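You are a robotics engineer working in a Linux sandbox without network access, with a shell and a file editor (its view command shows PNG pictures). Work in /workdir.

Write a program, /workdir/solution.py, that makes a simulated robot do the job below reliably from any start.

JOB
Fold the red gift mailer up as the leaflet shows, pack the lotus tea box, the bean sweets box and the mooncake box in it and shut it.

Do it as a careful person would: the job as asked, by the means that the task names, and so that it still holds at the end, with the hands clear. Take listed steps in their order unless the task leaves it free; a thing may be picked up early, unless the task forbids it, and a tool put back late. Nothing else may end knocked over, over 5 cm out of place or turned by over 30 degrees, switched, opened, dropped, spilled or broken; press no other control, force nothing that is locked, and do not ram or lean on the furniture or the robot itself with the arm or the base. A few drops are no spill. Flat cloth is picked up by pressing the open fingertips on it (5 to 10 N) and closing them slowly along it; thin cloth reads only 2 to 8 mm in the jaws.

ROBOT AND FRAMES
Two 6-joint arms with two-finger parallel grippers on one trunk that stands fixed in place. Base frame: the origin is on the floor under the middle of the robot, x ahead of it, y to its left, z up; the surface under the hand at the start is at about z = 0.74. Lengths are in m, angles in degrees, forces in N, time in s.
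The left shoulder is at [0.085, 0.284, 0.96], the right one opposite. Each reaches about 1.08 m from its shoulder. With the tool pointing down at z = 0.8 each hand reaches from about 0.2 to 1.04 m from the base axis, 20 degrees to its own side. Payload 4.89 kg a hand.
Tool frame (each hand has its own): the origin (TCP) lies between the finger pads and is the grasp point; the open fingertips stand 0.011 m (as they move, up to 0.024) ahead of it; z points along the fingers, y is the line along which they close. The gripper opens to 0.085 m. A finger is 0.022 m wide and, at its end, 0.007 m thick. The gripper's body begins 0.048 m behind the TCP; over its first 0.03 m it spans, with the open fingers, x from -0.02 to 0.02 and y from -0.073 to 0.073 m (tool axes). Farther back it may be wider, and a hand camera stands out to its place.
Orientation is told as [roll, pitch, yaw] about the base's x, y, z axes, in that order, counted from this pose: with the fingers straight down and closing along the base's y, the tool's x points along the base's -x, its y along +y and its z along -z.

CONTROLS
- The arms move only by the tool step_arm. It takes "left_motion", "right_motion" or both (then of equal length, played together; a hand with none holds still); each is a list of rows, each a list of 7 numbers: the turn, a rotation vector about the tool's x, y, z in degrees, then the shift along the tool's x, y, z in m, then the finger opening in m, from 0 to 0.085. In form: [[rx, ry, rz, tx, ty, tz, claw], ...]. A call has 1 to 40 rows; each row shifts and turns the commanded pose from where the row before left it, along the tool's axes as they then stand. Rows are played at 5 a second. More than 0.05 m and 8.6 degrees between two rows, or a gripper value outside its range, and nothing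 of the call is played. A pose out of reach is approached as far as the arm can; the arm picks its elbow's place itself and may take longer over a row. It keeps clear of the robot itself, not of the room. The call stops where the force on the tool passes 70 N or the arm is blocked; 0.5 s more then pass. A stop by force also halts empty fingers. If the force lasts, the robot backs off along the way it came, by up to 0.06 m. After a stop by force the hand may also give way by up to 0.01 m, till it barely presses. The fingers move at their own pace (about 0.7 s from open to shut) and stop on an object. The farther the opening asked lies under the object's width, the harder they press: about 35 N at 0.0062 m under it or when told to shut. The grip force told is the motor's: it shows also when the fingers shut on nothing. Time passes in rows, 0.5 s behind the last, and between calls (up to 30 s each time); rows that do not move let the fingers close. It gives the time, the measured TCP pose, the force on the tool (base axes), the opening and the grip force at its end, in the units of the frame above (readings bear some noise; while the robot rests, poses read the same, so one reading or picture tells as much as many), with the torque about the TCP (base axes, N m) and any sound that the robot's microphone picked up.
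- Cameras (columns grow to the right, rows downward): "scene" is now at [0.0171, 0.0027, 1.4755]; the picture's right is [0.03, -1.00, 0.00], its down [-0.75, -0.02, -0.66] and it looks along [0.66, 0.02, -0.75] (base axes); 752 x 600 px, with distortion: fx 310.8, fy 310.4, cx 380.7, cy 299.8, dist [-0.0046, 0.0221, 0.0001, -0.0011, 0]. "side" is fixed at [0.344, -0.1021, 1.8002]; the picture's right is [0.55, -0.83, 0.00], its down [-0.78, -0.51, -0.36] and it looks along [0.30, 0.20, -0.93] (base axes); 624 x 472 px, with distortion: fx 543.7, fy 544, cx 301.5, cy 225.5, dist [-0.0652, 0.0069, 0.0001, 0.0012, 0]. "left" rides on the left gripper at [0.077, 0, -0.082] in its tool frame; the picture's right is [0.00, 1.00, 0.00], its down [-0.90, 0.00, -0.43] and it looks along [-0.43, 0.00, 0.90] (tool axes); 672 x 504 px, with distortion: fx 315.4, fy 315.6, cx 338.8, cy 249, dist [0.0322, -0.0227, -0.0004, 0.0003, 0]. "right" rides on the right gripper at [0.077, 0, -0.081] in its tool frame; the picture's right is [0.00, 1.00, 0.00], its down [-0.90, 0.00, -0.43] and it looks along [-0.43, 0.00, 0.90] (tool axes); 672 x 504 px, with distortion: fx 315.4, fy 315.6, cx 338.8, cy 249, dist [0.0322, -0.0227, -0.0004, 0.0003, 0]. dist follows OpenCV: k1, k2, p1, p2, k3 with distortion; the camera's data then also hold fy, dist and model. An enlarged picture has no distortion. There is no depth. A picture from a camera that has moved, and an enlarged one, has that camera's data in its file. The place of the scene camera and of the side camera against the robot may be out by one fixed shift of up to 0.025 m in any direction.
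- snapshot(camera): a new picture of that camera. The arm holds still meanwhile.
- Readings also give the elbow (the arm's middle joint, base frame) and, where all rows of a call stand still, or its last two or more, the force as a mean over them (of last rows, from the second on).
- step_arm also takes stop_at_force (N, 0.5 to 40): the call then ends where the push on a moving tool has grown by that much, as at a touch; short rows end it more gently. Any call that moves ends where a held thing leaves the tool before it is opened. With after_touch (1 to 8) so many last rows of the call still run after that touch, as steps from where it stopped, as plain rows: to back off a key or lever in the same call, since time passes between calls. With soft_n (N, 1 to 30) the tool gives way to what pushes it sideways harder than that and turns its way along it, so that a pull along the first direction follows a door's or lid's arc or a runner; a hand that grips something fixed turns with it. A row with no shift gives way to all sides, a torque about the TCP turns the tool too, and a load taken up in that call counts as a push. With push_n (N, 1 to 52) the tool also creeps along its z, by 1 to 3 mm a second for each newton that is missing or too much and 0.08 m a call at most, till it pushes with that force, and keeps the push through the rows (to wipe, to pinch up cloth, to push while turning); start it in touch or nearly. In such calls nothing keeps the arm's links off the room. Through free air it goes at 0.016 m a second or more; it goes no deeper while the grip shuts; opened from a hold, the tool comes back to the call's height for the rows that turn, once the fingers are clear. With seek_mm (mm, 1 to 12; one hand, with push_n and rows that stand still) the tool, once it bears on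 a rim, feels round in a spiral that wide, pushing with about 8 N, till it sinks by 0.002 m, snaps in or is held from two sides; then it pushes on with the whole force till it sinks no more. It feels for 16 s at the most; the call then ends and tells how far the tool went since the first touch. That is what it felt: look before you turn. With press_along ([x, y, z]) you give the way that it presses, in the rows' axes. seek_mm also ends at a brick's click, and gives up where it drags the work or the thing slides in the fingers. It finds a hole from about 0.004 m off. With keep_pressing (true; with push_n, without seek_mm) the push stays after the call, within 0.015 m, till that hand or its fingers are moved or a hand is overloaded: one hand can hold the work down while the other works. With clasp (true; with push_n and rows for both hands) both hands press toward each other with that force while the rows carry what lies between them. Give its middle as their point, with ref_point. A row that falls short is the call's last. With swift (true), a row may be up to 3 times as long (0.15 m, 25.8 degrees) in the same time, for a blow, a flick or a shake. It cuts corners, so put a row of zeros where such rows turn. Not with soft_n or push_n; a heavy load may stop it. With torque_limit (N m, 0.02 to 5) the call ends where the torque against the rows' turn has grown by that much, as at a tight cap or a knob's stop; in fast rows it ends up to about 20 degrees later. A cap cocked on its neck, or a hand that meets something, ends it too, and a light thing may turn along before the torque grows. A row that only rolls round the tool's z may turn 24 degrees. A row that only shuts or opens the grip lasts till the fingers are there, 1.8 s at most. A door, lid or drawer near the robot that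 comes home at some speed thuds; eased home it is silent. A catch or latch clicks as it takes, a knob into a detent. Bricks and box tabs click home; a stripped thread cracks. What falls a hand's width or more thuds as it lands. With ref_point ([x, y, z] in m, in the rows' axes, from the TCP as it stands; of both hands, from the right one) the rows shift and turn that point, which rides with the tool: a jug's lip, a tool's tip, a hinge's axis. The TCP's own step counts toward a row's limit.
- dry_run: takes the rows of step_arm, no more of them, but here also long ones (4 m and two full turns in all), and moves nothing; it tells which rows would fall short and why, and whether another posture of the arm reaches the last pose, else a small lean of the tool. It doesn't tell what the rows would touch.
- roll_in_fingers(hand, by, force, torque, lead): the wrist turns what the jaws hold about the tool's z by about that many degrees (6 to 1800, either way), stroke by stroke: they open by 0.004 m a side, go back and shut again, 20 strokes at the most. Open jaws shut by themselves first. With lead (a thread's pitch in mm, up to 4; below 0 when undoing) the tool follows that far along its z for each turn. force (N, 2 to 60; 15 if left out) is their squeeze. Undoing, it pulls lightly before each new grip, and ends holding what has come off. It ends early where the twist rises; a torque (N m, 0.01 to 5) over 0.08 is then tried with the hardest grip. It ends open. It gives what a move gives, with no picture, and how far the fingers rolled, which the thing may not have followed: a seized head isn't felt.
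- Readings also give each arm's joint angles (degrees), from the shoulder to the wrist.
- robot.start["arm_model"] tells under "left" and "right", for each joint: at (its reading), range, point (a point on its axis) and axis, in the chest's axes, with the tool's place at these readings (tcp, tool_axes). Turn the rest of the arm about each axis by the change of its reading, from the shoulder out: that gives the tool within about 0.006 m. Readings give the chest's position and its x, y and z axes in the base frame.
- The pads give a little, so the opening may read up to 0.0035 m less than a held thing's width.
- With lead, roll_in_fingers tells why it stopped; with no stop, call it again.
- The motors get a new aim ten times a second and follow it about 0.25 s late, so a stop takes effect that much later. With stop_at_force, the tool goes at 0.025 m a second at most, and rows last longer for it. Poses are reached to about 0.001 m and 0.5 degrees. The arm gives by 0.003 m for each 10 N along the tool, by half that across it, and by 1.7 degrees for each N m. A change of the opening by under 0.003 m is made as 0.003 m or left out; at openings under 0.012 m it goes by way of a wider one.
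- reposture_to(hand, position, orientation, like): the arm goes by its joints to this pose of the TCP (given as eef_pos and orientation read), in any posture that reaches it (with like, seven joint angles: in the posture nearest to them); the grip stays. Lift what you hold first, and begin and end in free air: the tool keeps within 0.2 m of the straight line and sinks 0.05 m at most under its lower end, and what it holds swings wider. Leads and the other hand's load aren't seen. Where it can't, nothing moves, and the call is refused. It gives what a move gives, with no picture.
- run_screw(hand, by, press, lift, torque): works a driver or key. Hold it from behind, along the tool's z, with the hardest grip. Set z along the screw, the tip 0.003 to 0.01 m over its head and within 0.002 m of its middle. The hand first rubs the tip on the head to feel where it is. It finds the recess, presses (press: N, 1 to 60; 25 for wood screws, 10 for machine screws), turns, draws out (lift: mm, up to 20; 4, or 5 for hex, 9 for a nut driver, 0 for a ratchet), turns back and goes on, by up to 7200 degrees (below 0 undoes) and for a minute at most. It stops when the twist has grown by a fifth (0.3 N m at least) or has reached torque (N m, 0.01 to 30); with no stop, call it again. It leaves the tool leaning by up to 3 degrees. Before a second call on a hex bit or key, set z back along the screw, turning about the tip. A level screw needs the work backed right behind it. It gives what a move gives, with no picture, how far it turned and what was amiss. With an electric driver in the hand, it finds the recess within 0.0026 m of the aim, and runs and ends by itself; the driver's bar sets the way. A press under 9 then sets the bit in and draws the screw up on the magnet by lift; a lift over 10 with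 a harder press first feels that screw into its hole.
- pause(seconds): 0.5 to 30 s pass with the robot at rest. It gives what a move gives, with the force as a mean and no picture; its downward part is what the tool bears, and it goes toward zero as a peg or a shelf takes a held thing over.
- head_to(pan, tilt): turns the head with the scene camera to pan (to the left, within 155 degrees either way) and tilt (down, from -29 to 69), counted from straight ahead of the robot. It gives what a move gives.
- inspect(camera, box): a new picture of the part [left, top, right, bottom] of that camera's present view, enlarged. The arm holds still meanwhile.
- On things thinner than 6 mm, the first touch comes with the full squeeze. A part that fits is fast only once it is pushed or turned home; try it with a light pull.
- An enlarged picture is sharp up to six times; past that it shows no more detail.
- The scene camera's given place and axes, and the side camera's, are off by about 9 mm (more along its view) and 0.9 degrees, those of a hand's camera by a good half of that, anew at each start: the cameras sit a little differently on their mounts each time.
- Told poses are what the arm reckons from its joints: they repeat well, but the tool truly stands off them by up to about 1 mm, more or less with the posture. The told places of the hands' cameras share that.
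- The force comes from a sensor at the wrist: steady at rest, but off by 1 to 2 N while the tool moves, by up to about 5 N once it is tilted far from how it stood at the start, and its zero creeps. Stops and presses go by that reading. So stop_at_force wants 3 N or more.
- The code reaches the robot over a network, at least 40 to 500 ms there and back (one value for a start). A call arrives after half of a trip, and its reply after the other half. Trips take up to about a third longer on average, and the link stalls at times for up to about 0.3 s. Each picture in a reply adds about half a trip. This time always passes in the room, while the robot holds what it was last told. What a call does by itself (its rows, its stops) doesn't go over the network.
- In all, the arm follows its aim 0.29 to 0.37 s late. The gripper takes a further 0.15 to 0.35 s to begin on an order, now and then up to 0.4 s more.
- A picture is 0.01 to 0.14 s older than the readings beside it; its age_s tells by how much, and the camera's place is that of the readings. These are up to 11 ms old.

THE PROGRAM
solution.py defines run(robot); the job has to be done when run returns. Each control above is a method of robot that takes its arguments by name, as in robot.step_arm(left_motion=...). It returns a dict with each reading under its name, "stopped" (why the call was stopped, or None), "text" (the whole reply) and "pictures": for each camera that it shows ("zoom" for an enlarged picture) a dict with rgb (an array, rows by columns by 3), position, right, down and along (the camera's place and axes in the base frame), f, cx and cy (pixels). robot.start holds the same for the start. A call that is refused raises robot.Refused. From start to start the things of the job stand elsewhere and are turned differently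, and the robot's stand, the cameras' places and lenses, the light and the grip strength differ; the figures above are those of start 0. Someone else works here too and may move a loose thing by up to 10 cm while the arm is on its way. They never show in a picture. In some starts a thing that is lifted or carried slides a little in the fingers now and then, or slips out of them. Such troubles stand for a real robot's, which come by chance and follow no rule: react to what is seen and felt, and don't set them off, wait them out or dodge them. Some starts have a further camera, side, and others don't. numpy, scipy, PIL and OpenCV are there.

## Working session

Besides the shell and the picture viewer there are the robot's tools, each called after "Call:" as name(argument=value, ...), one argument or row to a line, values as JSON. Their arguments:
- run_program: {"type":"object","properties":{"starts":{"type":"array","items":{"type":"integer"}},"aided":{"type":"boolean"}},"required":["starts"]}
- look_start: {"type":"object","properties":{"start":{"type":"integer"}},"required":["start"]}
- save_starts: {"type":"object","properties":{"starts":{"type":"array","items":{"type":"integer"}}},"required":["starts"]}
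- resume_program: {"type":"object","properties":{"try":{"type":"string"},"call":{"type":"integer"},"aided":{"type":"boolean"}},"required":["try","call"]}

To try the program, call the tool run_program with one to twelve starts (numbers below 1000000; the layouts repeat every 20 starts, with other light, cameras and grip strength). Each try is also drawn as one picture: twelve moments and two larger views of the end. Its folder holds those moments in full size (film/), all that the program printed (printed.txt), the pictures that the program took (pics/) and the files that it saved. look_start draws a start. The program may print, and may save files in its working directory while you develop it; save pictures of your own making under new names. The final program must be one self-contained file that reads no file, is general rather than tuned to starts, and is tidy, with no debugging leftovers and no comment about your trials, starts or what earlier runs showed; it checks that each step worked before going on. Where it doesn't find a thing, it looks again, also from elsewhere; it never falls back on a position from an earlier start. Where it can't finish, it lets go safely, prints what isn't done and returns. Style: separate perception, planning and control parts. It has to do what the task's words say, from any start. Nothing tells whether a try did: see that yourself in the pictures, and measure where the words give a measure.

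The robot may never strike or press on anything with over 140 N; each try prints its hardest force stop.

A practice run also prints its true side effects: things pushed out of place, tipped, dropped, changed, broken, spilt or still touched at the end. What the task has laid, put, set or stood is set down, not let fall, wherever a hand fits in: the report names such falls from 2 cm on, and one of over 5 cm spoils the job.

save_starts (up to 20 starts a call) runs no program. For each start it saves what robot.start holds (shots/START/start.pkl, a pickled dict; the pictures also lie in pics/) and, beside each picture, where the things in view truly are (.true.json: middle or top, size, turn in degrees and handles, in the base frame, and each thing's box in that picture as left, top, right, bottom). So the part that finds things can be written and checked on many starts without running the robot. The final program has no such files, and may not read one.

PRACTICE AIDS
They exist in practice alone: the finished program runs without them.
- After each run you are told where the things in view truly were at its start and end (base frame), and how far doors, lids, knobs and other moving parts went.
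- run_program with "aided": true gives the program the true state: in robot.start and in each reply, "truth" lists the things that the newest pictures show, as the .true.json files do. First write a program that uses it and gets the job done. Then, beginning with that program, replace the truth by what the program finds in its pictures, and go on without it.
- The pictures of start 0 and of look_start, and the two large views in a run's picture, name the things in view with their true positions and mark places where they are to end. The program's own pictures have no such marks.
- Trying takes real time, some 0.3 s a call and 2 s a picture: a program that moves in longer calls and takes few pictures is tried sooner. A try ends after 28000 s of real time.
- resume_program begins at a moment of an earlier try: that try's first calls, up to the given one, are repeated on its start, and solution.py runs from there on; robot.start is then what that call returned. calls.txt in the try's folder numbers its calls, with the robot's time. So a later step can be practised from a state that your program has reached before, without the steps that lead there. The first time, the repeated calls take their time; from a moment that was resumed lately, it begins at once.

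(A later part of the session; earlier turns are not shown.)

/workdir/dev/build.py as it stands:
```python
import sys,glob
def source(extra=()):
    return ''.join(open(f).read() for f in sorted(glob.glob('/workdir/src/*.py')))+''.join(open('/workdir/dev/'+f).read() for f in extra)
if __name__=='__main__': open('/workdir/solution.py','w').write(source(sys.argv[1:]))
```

Call:
resume_program(
  try="030_start80",
  call=239,
  aided=true,
)

```text
start 80: the program ran to its end; ended at 1418 s after 425 calls; force stops 0; side effects: gift tea was dropped, not set down; lotus tea box was let fall 7 cm into its place; picture: runs/034_start80/film.png
truly, at the start (base frame, m): red gift mailer middle [0.658, -0.042, 0.741], turned -13.0 degrees; lotus tea box middle [0.617, -0.332, 0.75], turned 144.0 degrees; red gift mailer inside top [0.659, -0.038, 0.743], turned -13.0 degrees; bean sweets box middle [0.698, 0.323, 0.749], turned 160.0 degrees; mooncake box middle [0.701, 0.418, 0.751], turned -164.0 degrees; red gift mailer left lid wing middle [0.596, 0.152, 0.741], turned to 0.0 degrees (shut 90.0, open 0.0); red gift mailer left front ear middle [0.526, -0.1, 0.741], turned to -0.0 degrees (shut 90.0, open 0.0); red gift mailer tuck flap middle [0.718, 0.208, 0.741], turned to -0.0 degrees (shut 90.0, open 0.0); red gift mailer left back ear middle [0.566, 0.069, 0.741], turned to 0.0 degrees (shut 90.0, open 0.0); red gift mailer front wall middle [0.638, -0.128, 0.741], turned to 0.0 degrees (shut 90.0, open 0.0); red gift mailer lid middle [0.699, 0.127, 0.741], turned to -0.0 degrees (shut 90.0, open 0.0); red gift mailer left outer wall middle [0.536, -0.013, 0.741], turned to -0.0 degrees (shut 90.0, open 0.0); red gift mailer left wall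 top middle [0.503, -0.005, 0.741], turned to -0.0 degrees (shut 90.0, open 0.0); red gift mailer left inner wall middle [0.469, 0.003, 0.741], turned to -0.0 degrees (shut 90.0, open 0.0); red gift mailer back wall middle [0.679, 0.043, 0.741], turned to -0.0 degrees (shut 90.0, open 0.0); red gift mailer right front ear middle [0.75, -0.153, 0.741], turned to -0.0 degrees (shut 90.0, open 0.0)
truly, at the end (base frame, m): red gift mailer middle [0.585, 0.032, 0.741], turned -87.0 degrees; lotus tea box middle [0.591, -0.072, 0.762], turned -87.0 degrees; red gift mailer inside top [0.589, 0.033, 0.743], turned -87.0 degrees; bean sweets box middle [0.581, 0.38, 0.749], turned 90.0 degrees; mooncake box middle [0.701, 0.418, 0.751], turned -164.0 degrees; red gift mailer left lid wing middle [0.638, 0.141, 0.86], turned to 0.1 degrees (shut 90.0, open 0.0); red gift mailer left wall top middle [0.58, 0.123, 0.805], turned to 82.8 degrees (shut 90.0, open 0.0); red gift mailer right lid wing middle [0.649, -0.069, 0.86], turned to -0.6 degrees (shut 90.0, open 0.0); red gift mailer right wall top middle [0.59, -0.058, 0.805], turned to 85.0 degrees (shut 90.0, open 0.0); red gift mailer left front ear middle [0.548, 0.121, 0.772], turned to 89.5 degrees (shut 90.0, open 0.0); red gift mailer left outer wall middle [0.58, 0.126, 0.773], turned to 89.6 degrees (shut 90.0, open 0.0); red gift mailer left inner wall middle [0.58, 0.119, 0.774], turned to 96.5 degrees (shut 90.0, open 0.0); red gift mailer right front ear middle [0.558, -0.059, 0.772], turned to 89.5 degrees (shut 90.0, open 0.0); red gift mailer right outer wall middle [0.59, -0.061, 0.773], turned to 89.6 degrees (shut 90.0, open 0.0); red gift mailer right inner wall middle [0.59, -0.054, 0.774], turned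 to 94.3 degrees (shut 90.0, open 0.0); red gift mailer left back ear middle [0.612, 0.124, 0.772], turned to 89.5 degrees (shut 90.0, open 0.0)
truly, parts that move: red gift mailer left lid wing turns from 90 (shut) to 0 (open) degrees: 0 at the start, 0 to 0.1 on the way, 0.1 at the end; red gift mailer left front ear turns from 90 (shut) to 0 (open) degrees: -0 at the start, -4.9 to 150.1 on the way, 89.5 at the end; red gift mailer tuck flap turns from 90 (shut) to 0 (open) degrees: -0 at the start, -0 to 1.8 on the way, 1.3 at the end; red gift mailer left back ear turns from 90 (shut) to 0 (open) degrees: 0 at the start, -3.2 to 142.4 on the way, 89.5 at the end; red gift mailer front wall turns from 90 (shut) to 0 (open) degrees: 0 at the start, -4 to 137.2 on the way, 89.4 at the end; red gift mailer lid turns from 90 (shut) to 0 (open) degrees: -0 at the start, -3.1 to 13.3 on the way, -1.1 at the end; red gift mailer left outer wall turns from 90 (shut) to 0 (open) degrees: -0 at the start, -0 to 90.4 on the way, 89.6 at the end; red gift mailer left wall top turns from 90 (shut) to 0 (open) degrees: -0 at the start, -0 to 99.2 on the way, 82.8 at the end
```

```bash
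cd /workdir; python3 dev/build.py; cut -c1-150 runs/034_start80/full.txt | grep -v '^#[0-9]* t[0-9]*  @[-0-9,]* $' | head -75
```

```text
  calib edge 481.9 -90.0
-- pack the lotus tea box
#1 t460  @585,0,-90 rwt85 lwt83 rfe90 lfe90 row90 low90 riw94 liw96 rbe90 lbe90
  box lotu [ 663. -399.  740.] 90 (45, 80, 20) err [0.9 0.8]
#4 t463 R 399,77,73.9 F-1,-0,0 w85 @585,0,-90 
  box lotu [ 663. -400.  740.] 90 (45, 80, 20) err [1.1 0.3]
#6 t465 R 399,77,39.4 F-2,0,0 w75 @585,0,-90 
#7 t467 R 399,77,11.1 F-0,-0,-0 w75 @585,0,-90 
#8 t469 R 399,77,5.0 F-0,-0,0 w51 @585,0,-90 
#9 t471 R 399,77,3.8 F-0,-1,0 w44 @585,0,-90 
#10 t473 R 399,77,3.8 F-0,-1,0 w44 @585,0,-90 fw89 bw89
#11 t477 R 150,-12,81.4 F-0,-0,-1 w44 @585,0,-90 
#12 t478 R 150,-12,82.7 F1,0,0 w52 @585,0,-90 
The lotus tea box slipped out of the fingers.
#13 t480 R 150,-12,152.7 F0,-0,-0 w52 @585,0,-90 
DROP lotus tea box 150 l:149,-13,10,-1 b:-380,-4,9,0 m:-418,116,11,16 0
#16 t484 R -1,-11,99.9 F-1,-0,-0 w85 @585,0,-90 
  packed lotu none
  look True 0.71 [-0.3 -0.4] 0.0 
  box lotu [ 573. -148.  740.] 88 (45, 80, 20) err [0.7 0.8]
#24 t496 R 221,-12,135.3 F0,-1,2 @585,0,-90 
#25 t497 R 162,-13,65.3 F0,-1,1 @585,0,-90 
#26 t500 R 143,-12,26.5 F1,-1,2 @585,0,-90  stopped in row 10 (right hand): the force on the tool changed by as much as was asked; the commanded pose 
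#27 t501 R 143,-12,26.4 F1,-3,5 @585,0,-90 
#28 t505 R 276,-12,115.3 F0,-1,0 @585,0,-90 
  box lotu [ 573. -275.  740.] 88 (45, 80, 20) err [ 1.1 -0.1]
#32 t513 R 276,-13,75.5 F-1,-1,-0 w85 @585,0,-90 
  box lotu [ 574. -275.  740.] 88 (45, 80, 20) err [ 2.1 -0.3]
#34 t515 R 276,-11,40.4 F-1,-0,-0 w75 @585,0,-90 
#35 t517 R 276,-11,12.6 F-1,-1,-1 w75 @585,0,-90 
#36 t519 R 276,-11,6.5 F-1,-1,-1 w51 @585,0,-90 
#37 t521 R 276,-11,5.3 F-1,-0,-1 w44 @585,0,-90 
#38 t523 R 276,-11,5.3 F-0,-1,-0 w44 @585,0,-90 
#39 t526 R 112,-8,82.0 F0,-1,-1 w44 @585,0,-90 
#40 t528 R 113,-8,83.4 F0,-1,-0 w52 @585,0,-90 
The lotus tea box slipped out of the fingers.
#41 t529 R 113,-8,153.6 F-1,-1,-1 w52 @585,0,-90 
DROP lotus tea box 112 l:115,-9,22,-1 b:-380,-4,9,0 m:-418,116,11,16 90
#44 t534 R -0,-10,99.7 F-0,-0,-1 w85 @585,0,-90 
  packed lotu none
  look True 0.67 [-0.2 -0.3] 0.1 
  box lotu [ 578. -103.  740.] 90 (45, 80, 20) err [ 1.7 11.9]
#52 t545 R 187,-7,136.3 F1,-0,1 @585,0,-90 
#53 t547 R 128,-8,65.3 F1,-1,1 @585,0,-90 
#54 t549 R 120,-8,48.7 F1,-1,3 @585,0,-90  stopped in row 6 (right hand): the force on the tool changed by as much as was asked; the commanded pose no
#55 t550 R 120,-8,48.2 F1,-2,6 @585,0,-90 
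#56 t551 R 120,-7,47.9 F1,-2,7 @585,0,-90 
#57 t555 R 297,-7,135.6 F1,-0,0 @585,0,-90 
  box lotu [ 578. -101.  740.] 89 (45, 80, 20) err [ 2.4 12.5]
#61 t566 R 188,-6,135.9 F0,-1,1 @585,0,-90 
#62 t567 R 127,-6,66.1 F1,-1,1 @585,0,-90 
#63 t569 R 119,-6,48.5 F1,-1,1 @585,0,-90  stopped in row 6 (right hand): the force on the tool changed by as much as was asked; the commanded pose no
#64 t570 R 120,-6,47.6 F1,-1,3 @585,0,-90 
#65 t572 R 120,-6,47.1 F1,-2,5 @585,0,-90 
#66 t576 R 299,-6,135.9 F-0,-0,0 @585,0,-90 
  box lotu [ 579. -101.  740.] -90 (45, 80, 20) err [ 1.7 12.3]
#70 t586 R 188,-6,136.5 F-0,-1,1 @585,0,-90 
#71 t588 R 129,-7,66.6 F0,-0,0 @585,0,-90 
#72 t590 R 120,-6,46.9 F0,-0,1 @585,0,-90  stopped in row 7 (right hand): the force on the tool changed by as much as was asked; the commanded pose no
#73 t591 R 120,-6,46.5 F1,-2,5 @585,0,-90 
#74 t596 R 300,-7,135.8 F0,-0,-0 @585,0,-90 
  box lotu [580. -99. 740.] -90 (45, 80, 20) err [ 2.5 12.9]
#78 t606 R 188,-6,136.8 F0,-1,0 @585,0,-90 
#79 t608 R 128,-7,66.7 F1,-1,1 @585,0,-90 
#80 t610 R 119,-6,47.0 F0,-1,3 @585,0,-90  stopped in row 7 (right hand): the force on the tool changed by as much as was asked; the commanded pose no
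#81 t611 R 119,-6,46.2 F2,-1,5 @585,0,-90 
#82 t612 R 120,-6,45.5 F1,-2,6 @585,0,-90 
#83 t613 R 120,-6,45.4 F2,-2,7 @585,0,-90 
#84 t618 R 300,-6,134.5 F2,-1,0 @585,0,-90 
  box lotu [580. -98. 740.] -92 (45, 80, 20) err [ 2.2 12.8]
#88 t628 R 187,-5,136.5 F0,-1,1 @585,0,-90 
#89 t630 R 128,-5,66.4 F1,-0,2 @585,0,-90 
#90 t632 R 118,-5,46.6 F0,-0,1 @585,0,-90  stopped in row 7 (right hand): the force on the tool changed by as much as was asked; the commanded pose no
#91 t633 R 120,-4,45.4 F2,-1,4 @585,0,-90 
#92 t634 R 119,-4,45.1 F1,-1,4 @585,0,-90 
```

```bash
cd /workdir; ls; wc -l src/*.py solution.py; ls dev; diff -r src /tmp/src_bak8 | head -300
```

```text
dev
pics
runs
shots
solution.py
src
start0
   154 src/a_head.py
    98 src/b_model.py
   444 src/c_vision.py
   239 src/d_plan.py
   128 src/e_control.py
   592 src/f_job.py
  1655 solution.py
  3310 total
build.py
cam.py
e1.py
e2.py
e3.py
e4.py
e5.py
e6.py
e7.py
geo0.py
lib0.py
logs.sh
mkres.py
off.py
sids.py
sim.py
st.py
vt.py
x1.py
x2.py
x3.py
x4.py
x5.py
x6.py
x7.py
x8.py
x9.py
x_dev.py
x_drops.py
x_res.py
x_truth.py
diff -r src/b_model.py /tmp/src_bak8/b_model.py
7d6
< HAND_ROOM = 235      # how far to the side of the mailer's middle the open hand clears its walls and wings
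97c96
<         return (other is not None and self.size == other.size and np.linalg.norm(self.origin - other.origin) < 3
---
>         return (self.size == other.size and np.linalg.norm(self.origin - other.origin) < 3
diff -r src/c_vision.py /tmp/src_bak8/c_vision.py
423,430d422
<     def beside(self, box):
<         """Whether a box lies so near the folded mailer that the open hand would hit that."""
<         x, y, _ = np.abs(self.mailer().local(box.origin))
<         return x < HAND_ROOM and y < 170 and self.angle("front wall") > 45
< 
<     def others(self, name):
<         return [box for key, box in self.boxes.items() if box and key != name]
< 
diff -r src/d_plan.py /tmp/src_bak8/d_plan.py
94,109d93
< def on_box(box, mailer):
<     """The shut fingertips on a box's top, with the hand leaning away from the mailer."""
<     x, y, z = mailer.local(box.point((0, 0, box.size[2])))
<     return pose_pushing((max(x - 7, HALF_WIDTH + 14), y, z), DOWN, 0, (35, 0))
< 
< 
< def way_from_mailer(box, mailer):
<     x = mailer.local(box.origin)[0]
<     return mailer.axes[:, 0] * (np.copysign(HAND_ROOM + 45, x) - x)
< 
< 
< def way_from_others(box, others):
<     way = min((box.origin - other.origin for other in others), key=np.linalg.norm)
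<     return way * 60 / max(np.linalg.norm(way), 1)
< 
< 
diff -r src/f_job.py /tmp/src_bak8/f_job.py
127,128c127,128
<         before = missed = None
<         for _ in range(14):
---
>         before = None
>         for _ in range(10):
133,135c133
<             if sight.beside(box):
<                 self.slide(name, hand, way_from_mailer(box, sight.mailer()))
<             elif not box.agrees_with(before):
---
>             if not (before and box.agrees_with(before)):
141c139,140
<             elif not box.lies_flat():
---
>             before = None
>             if not box.lies_flat():
143,144d141
<             elif box.agrees_with(missed) and sight.others(name):
<                 self.slide(name, hand, way_from_others(box, sight.others(name)))
147d143
<             before, missed = None, box
181,191d176
<     def slide(self, name, hand, way):
<         """Draw a box that the open hand cannot get round over the table, with a fingertip on its top."""
<         arms, f = self.arms, self.sight.mailer().seen_from(hand)
<         touch = on_box(self.sight.boxes[name], f)
<         self.sight.boxes[name] = None
<         self.travel(hand, f(shifted(touch, x=80, z=110)))
<         arms.go({hand: f(shifted(touch, x=20, z=40))}, step=25)
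<         self.lower(hand, f(shifted(touch, z=-12)))
<         arms.press({hand: arms.aim[hand]}, 5)
<         arms.go({hand: [shifted(arms.aim[hand], *way[:2], z) for z in (0, 15, 90)]}, step=15)
< 
246c231,232
<         spots = parking_spots(sight.boxes[name], sight.others(name), sight.state, sight.table)
---
>         others = [box for key, box in sight.boxes.items() if box and key != name]
>         spots = parking_spots(sight.boxes[name], others, sight.state, sight.table)
```

```bash
cd /workdir; cat src/a_head.py src/b_model.py src/d_plan.py
```

```text
"""Fold the red gift mailer, pack three boxes in it and shut it.

Lengths are in mm and angles in degrees.  The mailer's own frame has its origin
on the table under the middle of its floor, y toward the lid and z up.
"""
from functools import cached_property, partial

import cv2
import numpy as np
from scipy.spatial.transform import Rotation

LEFT, RIGHT = -1, 1
HAND_NAME = {LEFT: "left", RIGHT: "right"}


class Trouble(Exception):
    """A step did not work out."""


def sin(a):
    return np.sin(np.radians(a))


def cos(a):
    return np.cos(np.radians(a))


def wrap(a, period=360):
    return (a + period / 2) % period - period / 2


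def turn(axis, angle):
    return cv2.Rodrigues(np.radians(np.multiply(axis, float(angle))))[0]


def turn_z(angle):
    return np.array([[cos(angle), -sin(angle), 0], [sin(angle), cos(angle), 0], [0, 0, 1]])


def steps(first, last, most):
    """Values from first to last, both included, at most `most` apart."""
    return np.linspace(first, last, max(1, int(np.ceil(abs(last - first) / most))) + 1)


def blend(x, *knots):
    """The piecewise linear function through the knots (x, value), at x."""
    xs = [k[0] for k in knots]
    values = np.array([k[1] for k in knots], float)
    if values.ndim == 1:
        return np.interp(x, xs, values)
    return np.array([np.interp(x, xs, column) for column in values.T])


# ---------------------------------------------------------------- hand poses
#
# A pose is [x, y, z, camera, lean x, lean y, gap]: the point midway between the
# fingertips, the azimuth of the hand's camera side, the angles by which the hand's
# body leans toward x and toward y, and the opening.

TOOL_DOWN = np.diag([-1.0, 1.0, -1.0])
FINGER_HALF_WIDTH, FINGER_THICKNESS = 11.0, 7.0


def tool_axes(pose):
    return turn((-pose[5], pose[4], 0), 1) @ turn_z(pose[3] + 180) @ TOOL_DOWN


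def tip_ahead(gap):
    """How far the fingertips stand ahead of the TCP."""
    return np.sqrt(57.5 ** 2 - (gap / 2 - 5.7) ** 2) - 33


def tcp_of(pose):
    return pose[:3] - tool_axes(pose)[:, 2] * tip_ahead(pose[6])


def pose_at(point, camera, lean=(0, 0), gap=0):
    return np.array([*point, camera, *lean, gap], float)


def pose_pushing(point, way, camera, lean=(0, 0), gap=0):
    """The pose whose fingertips, pushing along `way`, just touch a plane through `point`."""
    pose = pose_at(point, camera, lean, gap)
    x, y, _ = np.abs(np.dot(way, tool_axes(pose)))
    pose[:3] -= np.multiply(way, FINGER_HALF_WIDTH * x + (gap / 2 + FINGER_THICKNESS) * y)
    return pose


def pose_with_finger(point, which, camera, lean=(0, 0), gap=0, outer=False):
    """The pose that puts the pad's end (or the back) of the finger on the side `which` at `point`."""
    pose = pose_at(point, camera, lean, gap)
    across = tool_axes(pose)[:, 1]
    pose[:3] -= across * np.sign(across @ which) * (gap / 2 + outer * FINGER_THICKNESS)
    return pose


def pose_touching(point, way, which, camera, lean=(0, 0), gap=0):
    """Like pose_pushing, for the one finger on the side `which`."""
    pose = pose_at(point, camera, lean, gap)
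    axes = tool_axes(pose)
    x, y, _ = np.abs(np.dot(way, axes))
    pose[:3] -= np.multiply(way, FINGER_HALF_WIDTH * x + FINGER_THICKNESS / 2 * y)
    pose[:3] -= axes[:, 1] * np.sign(axes[:, 1] @ which) * (gap + FINGER_THICKNESS) / 2
    return pose


def shifted(pose, x=0, y=0, z=0):
    return pose + [x, y, z, 0, 0, 0, 0]


def swung(pose, pivot, axis, angle):
    """The pose, turned as a whole about the level axis through `pivot`."""
    swing = turn(axis, angle)
    return pose_from(pivot + swing @ (pose[:3] - pivot), swing @ tool_axes(pose), pose[6])


def pose_from(point, axes, gap):
    body = -axes[:, 2]
    lean = body[:2] / max(np.hypot(*body[:2]), 1e-9) * np.degrees(np.arccos(min(body[2], 1)))
    camera = turn((-lean[1], lean[0], 0), -1) @ axes[:, 0]
    return pose_at(point, np.degrees(np.arctan2(camera[1], camera[0])), lean, gap)


def with_gap(pose, gap):
    return np.array([*pose[:6], gap])


def opened(pose, gap):
    """The pose after the fingers alone have moved, whose tips draw back as they open."""
    return with_gap(shifted(pose, *tool_axes(pose)[:, 2] * (tip_ahead(gap) - tip_ahead(pose[6]))), gap)


class Frame:
    """A frame standing on the table; mirrored, it lets one plan serve both sides."""

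    def __init__(self, origin, yaw, side=RIGHT):
        self.origin, self.yaw, self.side = np.array(origin, float), yaw, side
        self.axes = turn_z(yaw) * [side, 1, 1]

    def seen_from(self, side):
        return Frame(self.origin, self.yaw, side)

    def point(self, local):
        return self.origin + np.asarray(local) @ self.axes.T

    def local(self, point):
        return (np.asarray(point) - self.origin) @ self.axes

    def __call__(self, pose):
        """A pose, or a list of them, in the base frame."""
        if isinstance(pose, list):
            return [self(p) for p in pose]
        camera = self.yaw + (pose[3] if self.side == RIGHT else 180 - pose[3])
        return pose_at(self.point(pose[:3]), camera, self.axes[:2, :2] @ pose[4:6], pose[6])


# --------------------------------------------------------- the mailer's model

CARD = 2.9
HALF_DEPTH, HALF_WIDTH, HEIGHT = 56.6, 93.3, 62.9
HAND_ROOM = 235      # how far to the side of the mailer's middle the open hand clears its walls and wings


class Panel:
    """A convex piece of the flat blank, hinged to its parent about `axis` through `pivot`."""

    def __init__(self, parent, pivot, axis, outline):
        self.parent, self.pivot, self.axis = parent, np.array([*pivot, 0.0]), np.array([*axis, 0.0])
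        self.outline = np.array([(x, y, 0) for x, y in outline], float)
        runs = np.roll(self.outline, -1, 0) - self.outline
        normals = np.cross(runs, (0, 0, 1)) / np.linalg.norm(runs, axis=1)[:, None]
        self.normals = normals * np.sign(normals[0] @ (self.outline[0] - self.outline.mean(0)))
        self.reaches = (self.normals * self.outline).sum(1)
        marks = [(corner + run * u, normal) for corner, run, normal in zip(self.outline, runs, self.normals)
                 for n in [int(np.linalg.norm(run) / 4)] for u in (np.arange(n) + 1) / (n + 1)]
        marks = [(p, normal) for p, normal in marks if abs(p[0]) > 14 or p[1] > -110]    # not at the thumb notch
        self.rim, self.rim_normals = map(np.array, zip(*marks))


def blank_panels():
    def both(half):
        return half + [(-x, y) for x, y in reversed(half)]

    panels = {
        "floor": Panel(None, (0, 0), (1, 0), both([(93.3, -56.6), (93.3, 56.6)])),
        "front wall": Panel("floor", (0, -56.6), (-1, 0), both([(91.4, -56.6), (91.4, -119.5)])),
        "back wall": Panel("floor", (0, 56.6), (1, 0), both([(91.4, 56.6), (91.4, 119.7)])),
        "lid": Panel("back wall", (0, 119.7), (1, 0), both([(83.3, 119.7), (83.3, 229.4)])),
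        "tuck flap": Panel("lid", (0, 229.4), (1, 0), both(
            [(78, 229.4), (78, 264), (76.3, 272.7), (71.6, 279.9), (64.4, 284.6), (56, 286.3)])),
    }
    ear = [(90, 59.9), (139, 59.9), (143, 63), (143, 101.5), (117, 116), (90, 118)]
    wing = [(82, 123), (92, 124.5), (103, 130), (114, 139), (125, 152), (136.5, 169), (136.5, 204), (82, 223)]
    for side, name in HAND_NAME.items():
        for part, parent, outline in (
                ("front ear", "front wall", [(x, -y) for x, y in ear]),
                ("back ear", "back wall", ear),
                ("lid wing", "lid", wing),
                ("outer wall", "floor", [(93.3, -58), (156.2, -58), (156.2, 58), (93.3, 58)]),
                ("wall top", f"{name} outer wall", [(156.2, -54.3), (163.1, -54), (163.1, 54), (156.2, 54.3)]),
                ("inner wall", f"{name} wall top", [(163.1, -54), (224.6, -51), (224.6, 51), (163.1, 54)])):
            outline = [(side * x, y) for x, y in outline]
            panels[f"{name} {part}"] = Panel(parent, outline[0], (0, -side), outline)
    return panels


PANELS = blank_panels()
SLOTS = np.array([(sx * 87.2, sy * y, 0) for sx in (-1, 1) for sy in (-1, 1) for y in steps(22, 38, 4)])


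def placed_panels(state):
    """Axes and offset of each panel, which take the flat blank's points to the base frame.

    The state holds x, y, z (of the table) and yaw, and the angle of each panel's crease.
    """
    placed = {"floor": (turn_z(state["yaw"]), np.array([state["x"], state["y"], state["z"] + CARD / 2]))}
    for name, panel in PANELS.items():
        if panel.parent:
            axes, offset = placed[panel.parent]
            fold = turn(panel.axis, state[name])
            placed[name] = axes @ fold, offset + axes @ (panel.pivot - fold @ panel.pivot)
    return placed


def covers(state, points, margin):
    """Which of the points lie within about `margin` of the flat blank."""
    flat = Frame((state["x"], state["y"], 0), state["yaw"]).local(points)
    return np.any([(flat @ panel.normals.T <= panel.reaches + margin).all(-1) for panel in PANELS.values()], 0)


LOTUS, BEAN, MOONCAKE = "lotus tea box", "bean sweets box", "mooncake box"
BOX_SIZE = {LOTUS: (45, 80, 20), BEAN: (40, 75, 18), MOONCAKE: (52, 52, 22)}
CUBE = np.array([(x, y, z) for x in (-0.5, 0.5) for y in (-0.5, 0.5) for z in (0, 1)])


class Box(Frame):
    """A box as it stands: its frame lies under its middle, and `size` goes along that frame's axes."""

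    def __init__(self, x, y, z, yaw, size):
        super().__init__((x, y, z), yaw)
        self.size = size
        self.symmetry = 90 if size[0] == size[1] else 180

    def corners(self):
        return self.point(CUBE * self.size)

    def lies_flat(self):
        return self.size[2] == min(self.size)

    def agrees_with(self, other):
        return (other is not None and self.size == other.size and np.linalg.norm(self.origin - other.origin) < 3
                and abs(wrap(self.yaw - other.yaw, self.symmetry)) < 5)


# ------------------------------------------------------------------ planning
#
# Poses at the mailer are planned in its own frame and for its right side.  Card springs
# back by about a third, so each crease is folded well past the angle that it is to keep.

DOWN = np.array([0.0, 0.0, -1.0])
STAND_BY = pose_at((170, -60, 170), -90, (25, 0), 85)
OVER_FLOOR = pose_at((0, -10, 100), -90, gap=85)
DRAG_PIVOT = (0, 10, 0)
OVERHANG = 42                # of the front wall over the table's edge, where a finger gets under it
OUTER_FACE = 72              # of the packed boxes, which leaves the lid's wings room beside them
FIST = 12                    # half the thickness of the shut fingers, at a box's height
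NEARLY_UPRIGHT = (7.6, 3.6)  # leans of the front and the back wall for which the fingers on their ears aim
EAR_STROKE = 6.6             # how much lower these fingers are sent, as the arm and the card give
WING_PEAKS = (156, 164)      # to which a wing is folded at first, and again if it springs back too far
REACH_CENTRE = {LEFT: np.array([85, 420]), RIGHT: np.array([85, -420])}


def pressing(x, y, camera, lean, gap=0):
    return pose_pushing((x, y, CARD), DOWN, camera, lean, gap)


def edge_place(table):
    """Where the mailer's front wall stands out over the table's edge."""
    return Frame(table.point((0, HALF_DEPTH + HEIGHT - OVERHANG, 0)), table.yaw)


def work_place(table):
    """Where both hands get at the mailer from all sides."""
    return Frame(table.point((0, max(80, 578 - table.origin[0]), 0)), table.yaw)


def next_place(mailer, table, goal):
    """The goal or, while the blank has far to turn, a place on the way that keeps it near the edge."""
    def far_end(yaw):
        return max((panel.outline @ turn_z(yaw - table.yaw)[1]).max() for panel in PANELS.values())

    error = wrap(goal.yaw - mailer.yaw)
    if abs(error) < 40:
        return goal
    yaw = mailer.yaw + np.clip(error, -55, 55)
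    x, y, _ = table.local(mailer.origin)
    depth = 430 - max(far_end(yaw), far_end(mailer.yaw))
    return Frame(table.point((0, depth, 0)), mailer.yaw if y > depth + 70 or abs(x) > 60 else yaw)


def drag_stroke(mailer, table, goal):
    """The paths of the two fingertips that drag the card to the goal, allowing for their slip."""
    first = table.yaw + np.clip(wrap(mailer.yaw - table.yaw), -35, 35)
    error = wrap(goal.yaw - mailer.yaw)
    if abs(wrap(mailer.yaw - table.yaw)) > 35:
        first = table.yaw - 0.6 * error
    start, end = mailer.point(DRAG_PIVOT), goal.point(DRAG_PIVOT)
    frames = [Frame(start + 1.12 * (end - start) * u, first + 1.2 * error * u) for u in steps(0, 1, 0.125)]
    return {hand: [f.seen_from(hand)(pressing(110, 0, -90, (15, 0))) for f in frames] for hand in HAND_NAME}


def in_the_way(points, state, table, margin=0):
    """Which boxes standing at the points the blank or the folding hands would run into."""
    middle = table.point((0, 200, 0))
    way = table.point((0, 150, 0))[:2] - (state["x"], state["y"])
    swept = [covers({**state, "x": state["x"] + u * way[0], "y": state["y"] + u * way[1]}, points, 50 + margin)
             for u in steps(0, 1, 0.2)]
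    return np.any(swept, 0) | (np.linalg.norm((points - middle)[..., :2], axis=-1) < 360 + margin)


def parking_spots(box, others, state, table):
    """Places out of the way on the box's side of the table, the nearest first."""
    side = np.sign(table.local(box.origin)[0])
    spots = table.point([(side * x, y, 0) for x in steps(380, 580, 20) for y in steps(100, 400, 20)])
    free = ~in_the_way(spots, state, table, 30) & (spots[:, 0] < 820)
    for other in others:
        free &= np.linalg.norm(spots - other.origin, axis=1) > 125
    return sorted(spots[free], key=lambda spot: np.linalg.norm(spot - box.origin))


def reaching(hand, point, camera, gap):
    """A pose from above, leaning about the fingers' closing line as far as the arm's reach asks."""
    out = point[:2] - REACH_CENTRE[hand]
    side = np.array([cos(camera), sin(camera)])
    share = side @ out / np.linalg.norm(out)
    lean = np.clip((np.linalg.norm(out) + 0.2 * (point[2] - 740) - 855) / 4.3 / max(abs(share), 0.5), 0, 25)
    return pose_at(point, camera, -np.sign(share) * lean * side, gap)


def grasp(hand, box, height):
    """The pose that holds a box by its long sides, with the fingertips `height` above its underside."""
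    camera = box.yaw + 90 + box.symmetry * round((90 + 15 * hand - box.yaw) / box.symmetry)
    return reaching(hand, box.point((0, 0, height)), camera, box.size[0] - 3.3)


def on_box(box, mailer):
    """The shut fingertips on a box's top, with the hand leaning away from the mailer."""
    x, y, z = mailer.local(box.point((0, 0, box.size[2])))
    return pose_pushing((max(x - 7, HALF_WIDTH + 14), y, z), DOWN, 0, (35, 0))


def way_from_mailer(box, mailer):
    x = mailer.local(box.origin)[0]
    return mailer.axes[:, 0] * (np.copysign(HAND_ROOM + 45, x) - x)


def way_from_others(box, others):
    way = min((box.origin - other.origin for other in others), key=np.linalg.norm)
    return way * 60 / max(np.linalg.norm(way), 1)


def regrasped(pose, spot, camera):
    """The pose that stands the box held in `pose` on another spot, with the camera turned to `camera`."""
    return pose_at(spot, camera, turn_z(camera - pose[3])[:2, :2] @ pose[4:6], pose[6])


def way_over_wall(side, x, height):
    """Where the fingertips go that bring a box, held `height` above its underside, low over a side wall to x."""
    over = HEIGHT + 14 + height
    return [(side * 240, -20, over), (side * 42, 0, over), (x, 2, max(30 + height, 38))]


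def has_room(box, mailer):
    """Whether the hand fits round a long box that lies in the mailer."""
    return (box.lies_flat() and box.symmetry == 180 and abs(mailer.local(box.origin)[0]) < 26
            and abs(wrap(box.yaw - mailer.yaw, 180)) < 15)


def levering(z):
    """On the overhanging front wall: pressed down, it lifts the lid's end off the table."""
    return pose_pushing((-30, -106, z), DOWN, 180, (-15, 0))


def under_lid(angle, x=54, r=203):
    way = np.array([0, -sin(angle), cos(angle)])
    point = np.array([x, HALF_DEPTH + r * cos(angle), CARD / 2 + r * sin(angle)])
    return pose_pushing(point, way, 190, blend(angle, (30, (68, 14)), (100, (50, 0)), (146, (48, 14))))


def under_front_wall(angle, r=50):
    way = np.array([0, sin(angle), cos(angle)])
    point = np.array([-24, -HALF_DEPTH - r * cos(angle), CARD / 2 + r * sin(angle)]) - way * CARD / 2
    lean = blend(angle, (20, (-12, -35)), (90, (-25, -12)))
    return pose_with_finger(point, (0, -1, 0), 180, lean, blend(angle, (20, 60), (70, 34)))


def behind_ear(end, wall, angle, r=38):
    """`end` is -1 for the front ear and 1 for the back one, and `wall` the angle of its wall."""
    way = np.array([-sin(angle), -end * cos(angle), 0])
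    crease = np.array([90, end * (HALF_DEPTH + 22 * cos(wall)), 16])
    point = crease + [r * cos(angle), -end * r * sin(angle), 0] - way * CARD / 2
    return pose_pushing(point, way, -90, blend(angle, (-5, (48, 0)), (45, (40, -22 * (end > 0)))))


def on_ears(share):
    """A fingertip low on each ear's sloping edge, as the front and the back wall are righted by a share of 0 to 1.

    Leaning in, these walls would bar a side wall's way; leaning out, they would lift it with their ears.
    """
    along, up = 44, 49.9
    leans = blend(share, (0, (14.7, 17.0)), (1, NEARLY_UPRIGHT))
    y = HALF_DEPTH + up * sin(leans) - along * cos(leans)
    z = CARD / 2 + up * cos(leans) + along * sin(leans)
    return pose_at((94, (y[1] - y[0]) / 2, z.mean()), 0, (0, 0), y.sum() - 2 * FINGER_THICKNESS)


def pinching_far_side(tilt=0):
    """Holding the other side's ears or wall, with the mailer tilted up about that side's foot."""
    return swung(pose_at((-90, 7, 16), -90, (0, -22)), np.array([-HALF_WIDTH, 0, 0]), (0, -1, 0), tilt)


def under_side(angle):
    r = blend(angle, (0, 119), (20, 112), (90, 106))
    way = np.array([-sin(angle), 0, cos(angle)])
    point = np.array([HALF_WIDTH + r * cos(angle), 0, CARD / 2 + r * sin(angle)]) - way * CARD / 2
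    return pose_pushing(point, way, -90, (blend(angle, (20, 56), (90, 35)), 0), blend(angle, (40, 0), (90, 60)))


def over_side(angle, r=41):
    """The inner finger rolls the inner wall over the ears, while the outer one comes down outside."""
    way = np.array([-sin(angle), 0, cos(angle)])
    point = np.array([HALF_WIDTH - 5 + r * cos(angle), 0, HEIGHT + 3 + r * sin(angle)]) - way * CARD / 2
    pose = pose_with_finger(point, (-1, 0, 0), -90, (blend(angle, (90, 35), (180, 8), (215, 0)), 0), 60)
    across = tool_axes(pose)[:, 1]
    return shifted(pose, *across * np.sign(across[0]) * blend(angle, (150, 7), (190, 0)))


def outside_wall(angle, lean, gap, r=52):
    """The outer fingertip on a side wall that has sprung back half rolled."""
    point = (HALF_WIDTH + r * cos(angle) + CARD / 2, 0, CARD / 2 + r * sin(angle))
    return pose_with_finger(point, (1, 0, 0), -90, (lean, 0), gap)


def astride_side(lean, gap, depth=32):
    """The outer pad on the side wall's top, `depth` above its tip, with the hand leaning in.

    As the jaws close and the hand rights itself, the inner finger rises.  It thereby
    lifts the inner wall, whose tabs would otherwise wedge on the floor.
    """
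    top = np.array([HALF_WIDTH + CARD / 2, 0, HEIGHT + CARD])
    return swung(pose_at(top - (max(gap, 9.5) / 2, 0, depth), -90, gap=gap), top, (0, -1, 0), lean)


ON_SIDE = pose_at((HALF_WIDTH - 3.5, 0, HEIGHT + CARD), -90)
ROUND_SIDE = pose_at((HALF_WIDTH, 0, 30), -90, gap=64)


def behind_wing(angle, r=31):
    """One fingertip sweeps the wing round, while the other goes behind the lid to back it."""
    crease = np.array([82, HALF_DEPTH + 3, 102])
    way = np.array([-sin(angle), -cos(angle), 0])
    give = blend(angle, (-10, 0), (20, 16), (55, 16), (95, 6), (125, 0))     # of the lid, pulled forward
    point = crease + [r * cos(angle), -r * sin(angle) - give, 0] - way * CARD / 2
    front = pose_touching(point, way, (0, -1, 0), 0, (55, 0))[1]
    gap = blend(angle, (30, 0), (70, 1)) * (crease[1] + CARD / 2 + blend(angle, (110, 8), (140, 0)) - front)
    return pose_touching(point, way, (0, -1, 0), 0, (55, 0), max(gap, 0))


def holding_tuck(angle, gap=0, back=0):
    crease = np.array([0, HALF_DEPTH + 4, CARD / 2 + 172.8])
    pose = pose_at(crease + (22 + back * sin(25), 0, 30 + back * cos(25)), 0, (25, 0), gap)
    return swung(pose, crease, (1, 0, 0), angle)


LID_HINGE = np.array([0, HALF_DEPTH, CARD / 2 + 63.1])
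BACKSTOP = pose_pushing((0, HALF_DEPTH - 1.5, 45), (0, -1, 0), 135, (-40, 28))


def on_tuck(lid, tuck, r=30):
    """The front fingertip on the tuck flap, which it keeps bent in while it brings the lid down."""
    way = -turn((1, 0, 0), lid + tuck)[:, 1]
    point = LID_HINGE + turn((1, 0, 0), lid) @ (0, 0, 109.7) + turn((1, 0, 0), lid + tuck) @ (0, CARD / 2, r)
    give = blend(tuck, (60, 0), (100, 3.5))                                  # of the arms and the back wall
    return pose_touching(point + (0, give, 0), way, (0, -1, 0), 0, (0, -blend(lid, (15, 0), (69, 22))), 46)


def on_lid(lid, gap):
    """The rear fingertip on the lid."""
    point = LID_HINGE + turn((1, 0, 0), lid) @ (0, CARD / 2, 66)
    lean = (0, -blend(lid, (72, 18), (78, 5)))
    return pose_touching(point, -turn((1, 0, 0), lid)[:, 1], (0, 1, 0), 0, lean, gap)
```

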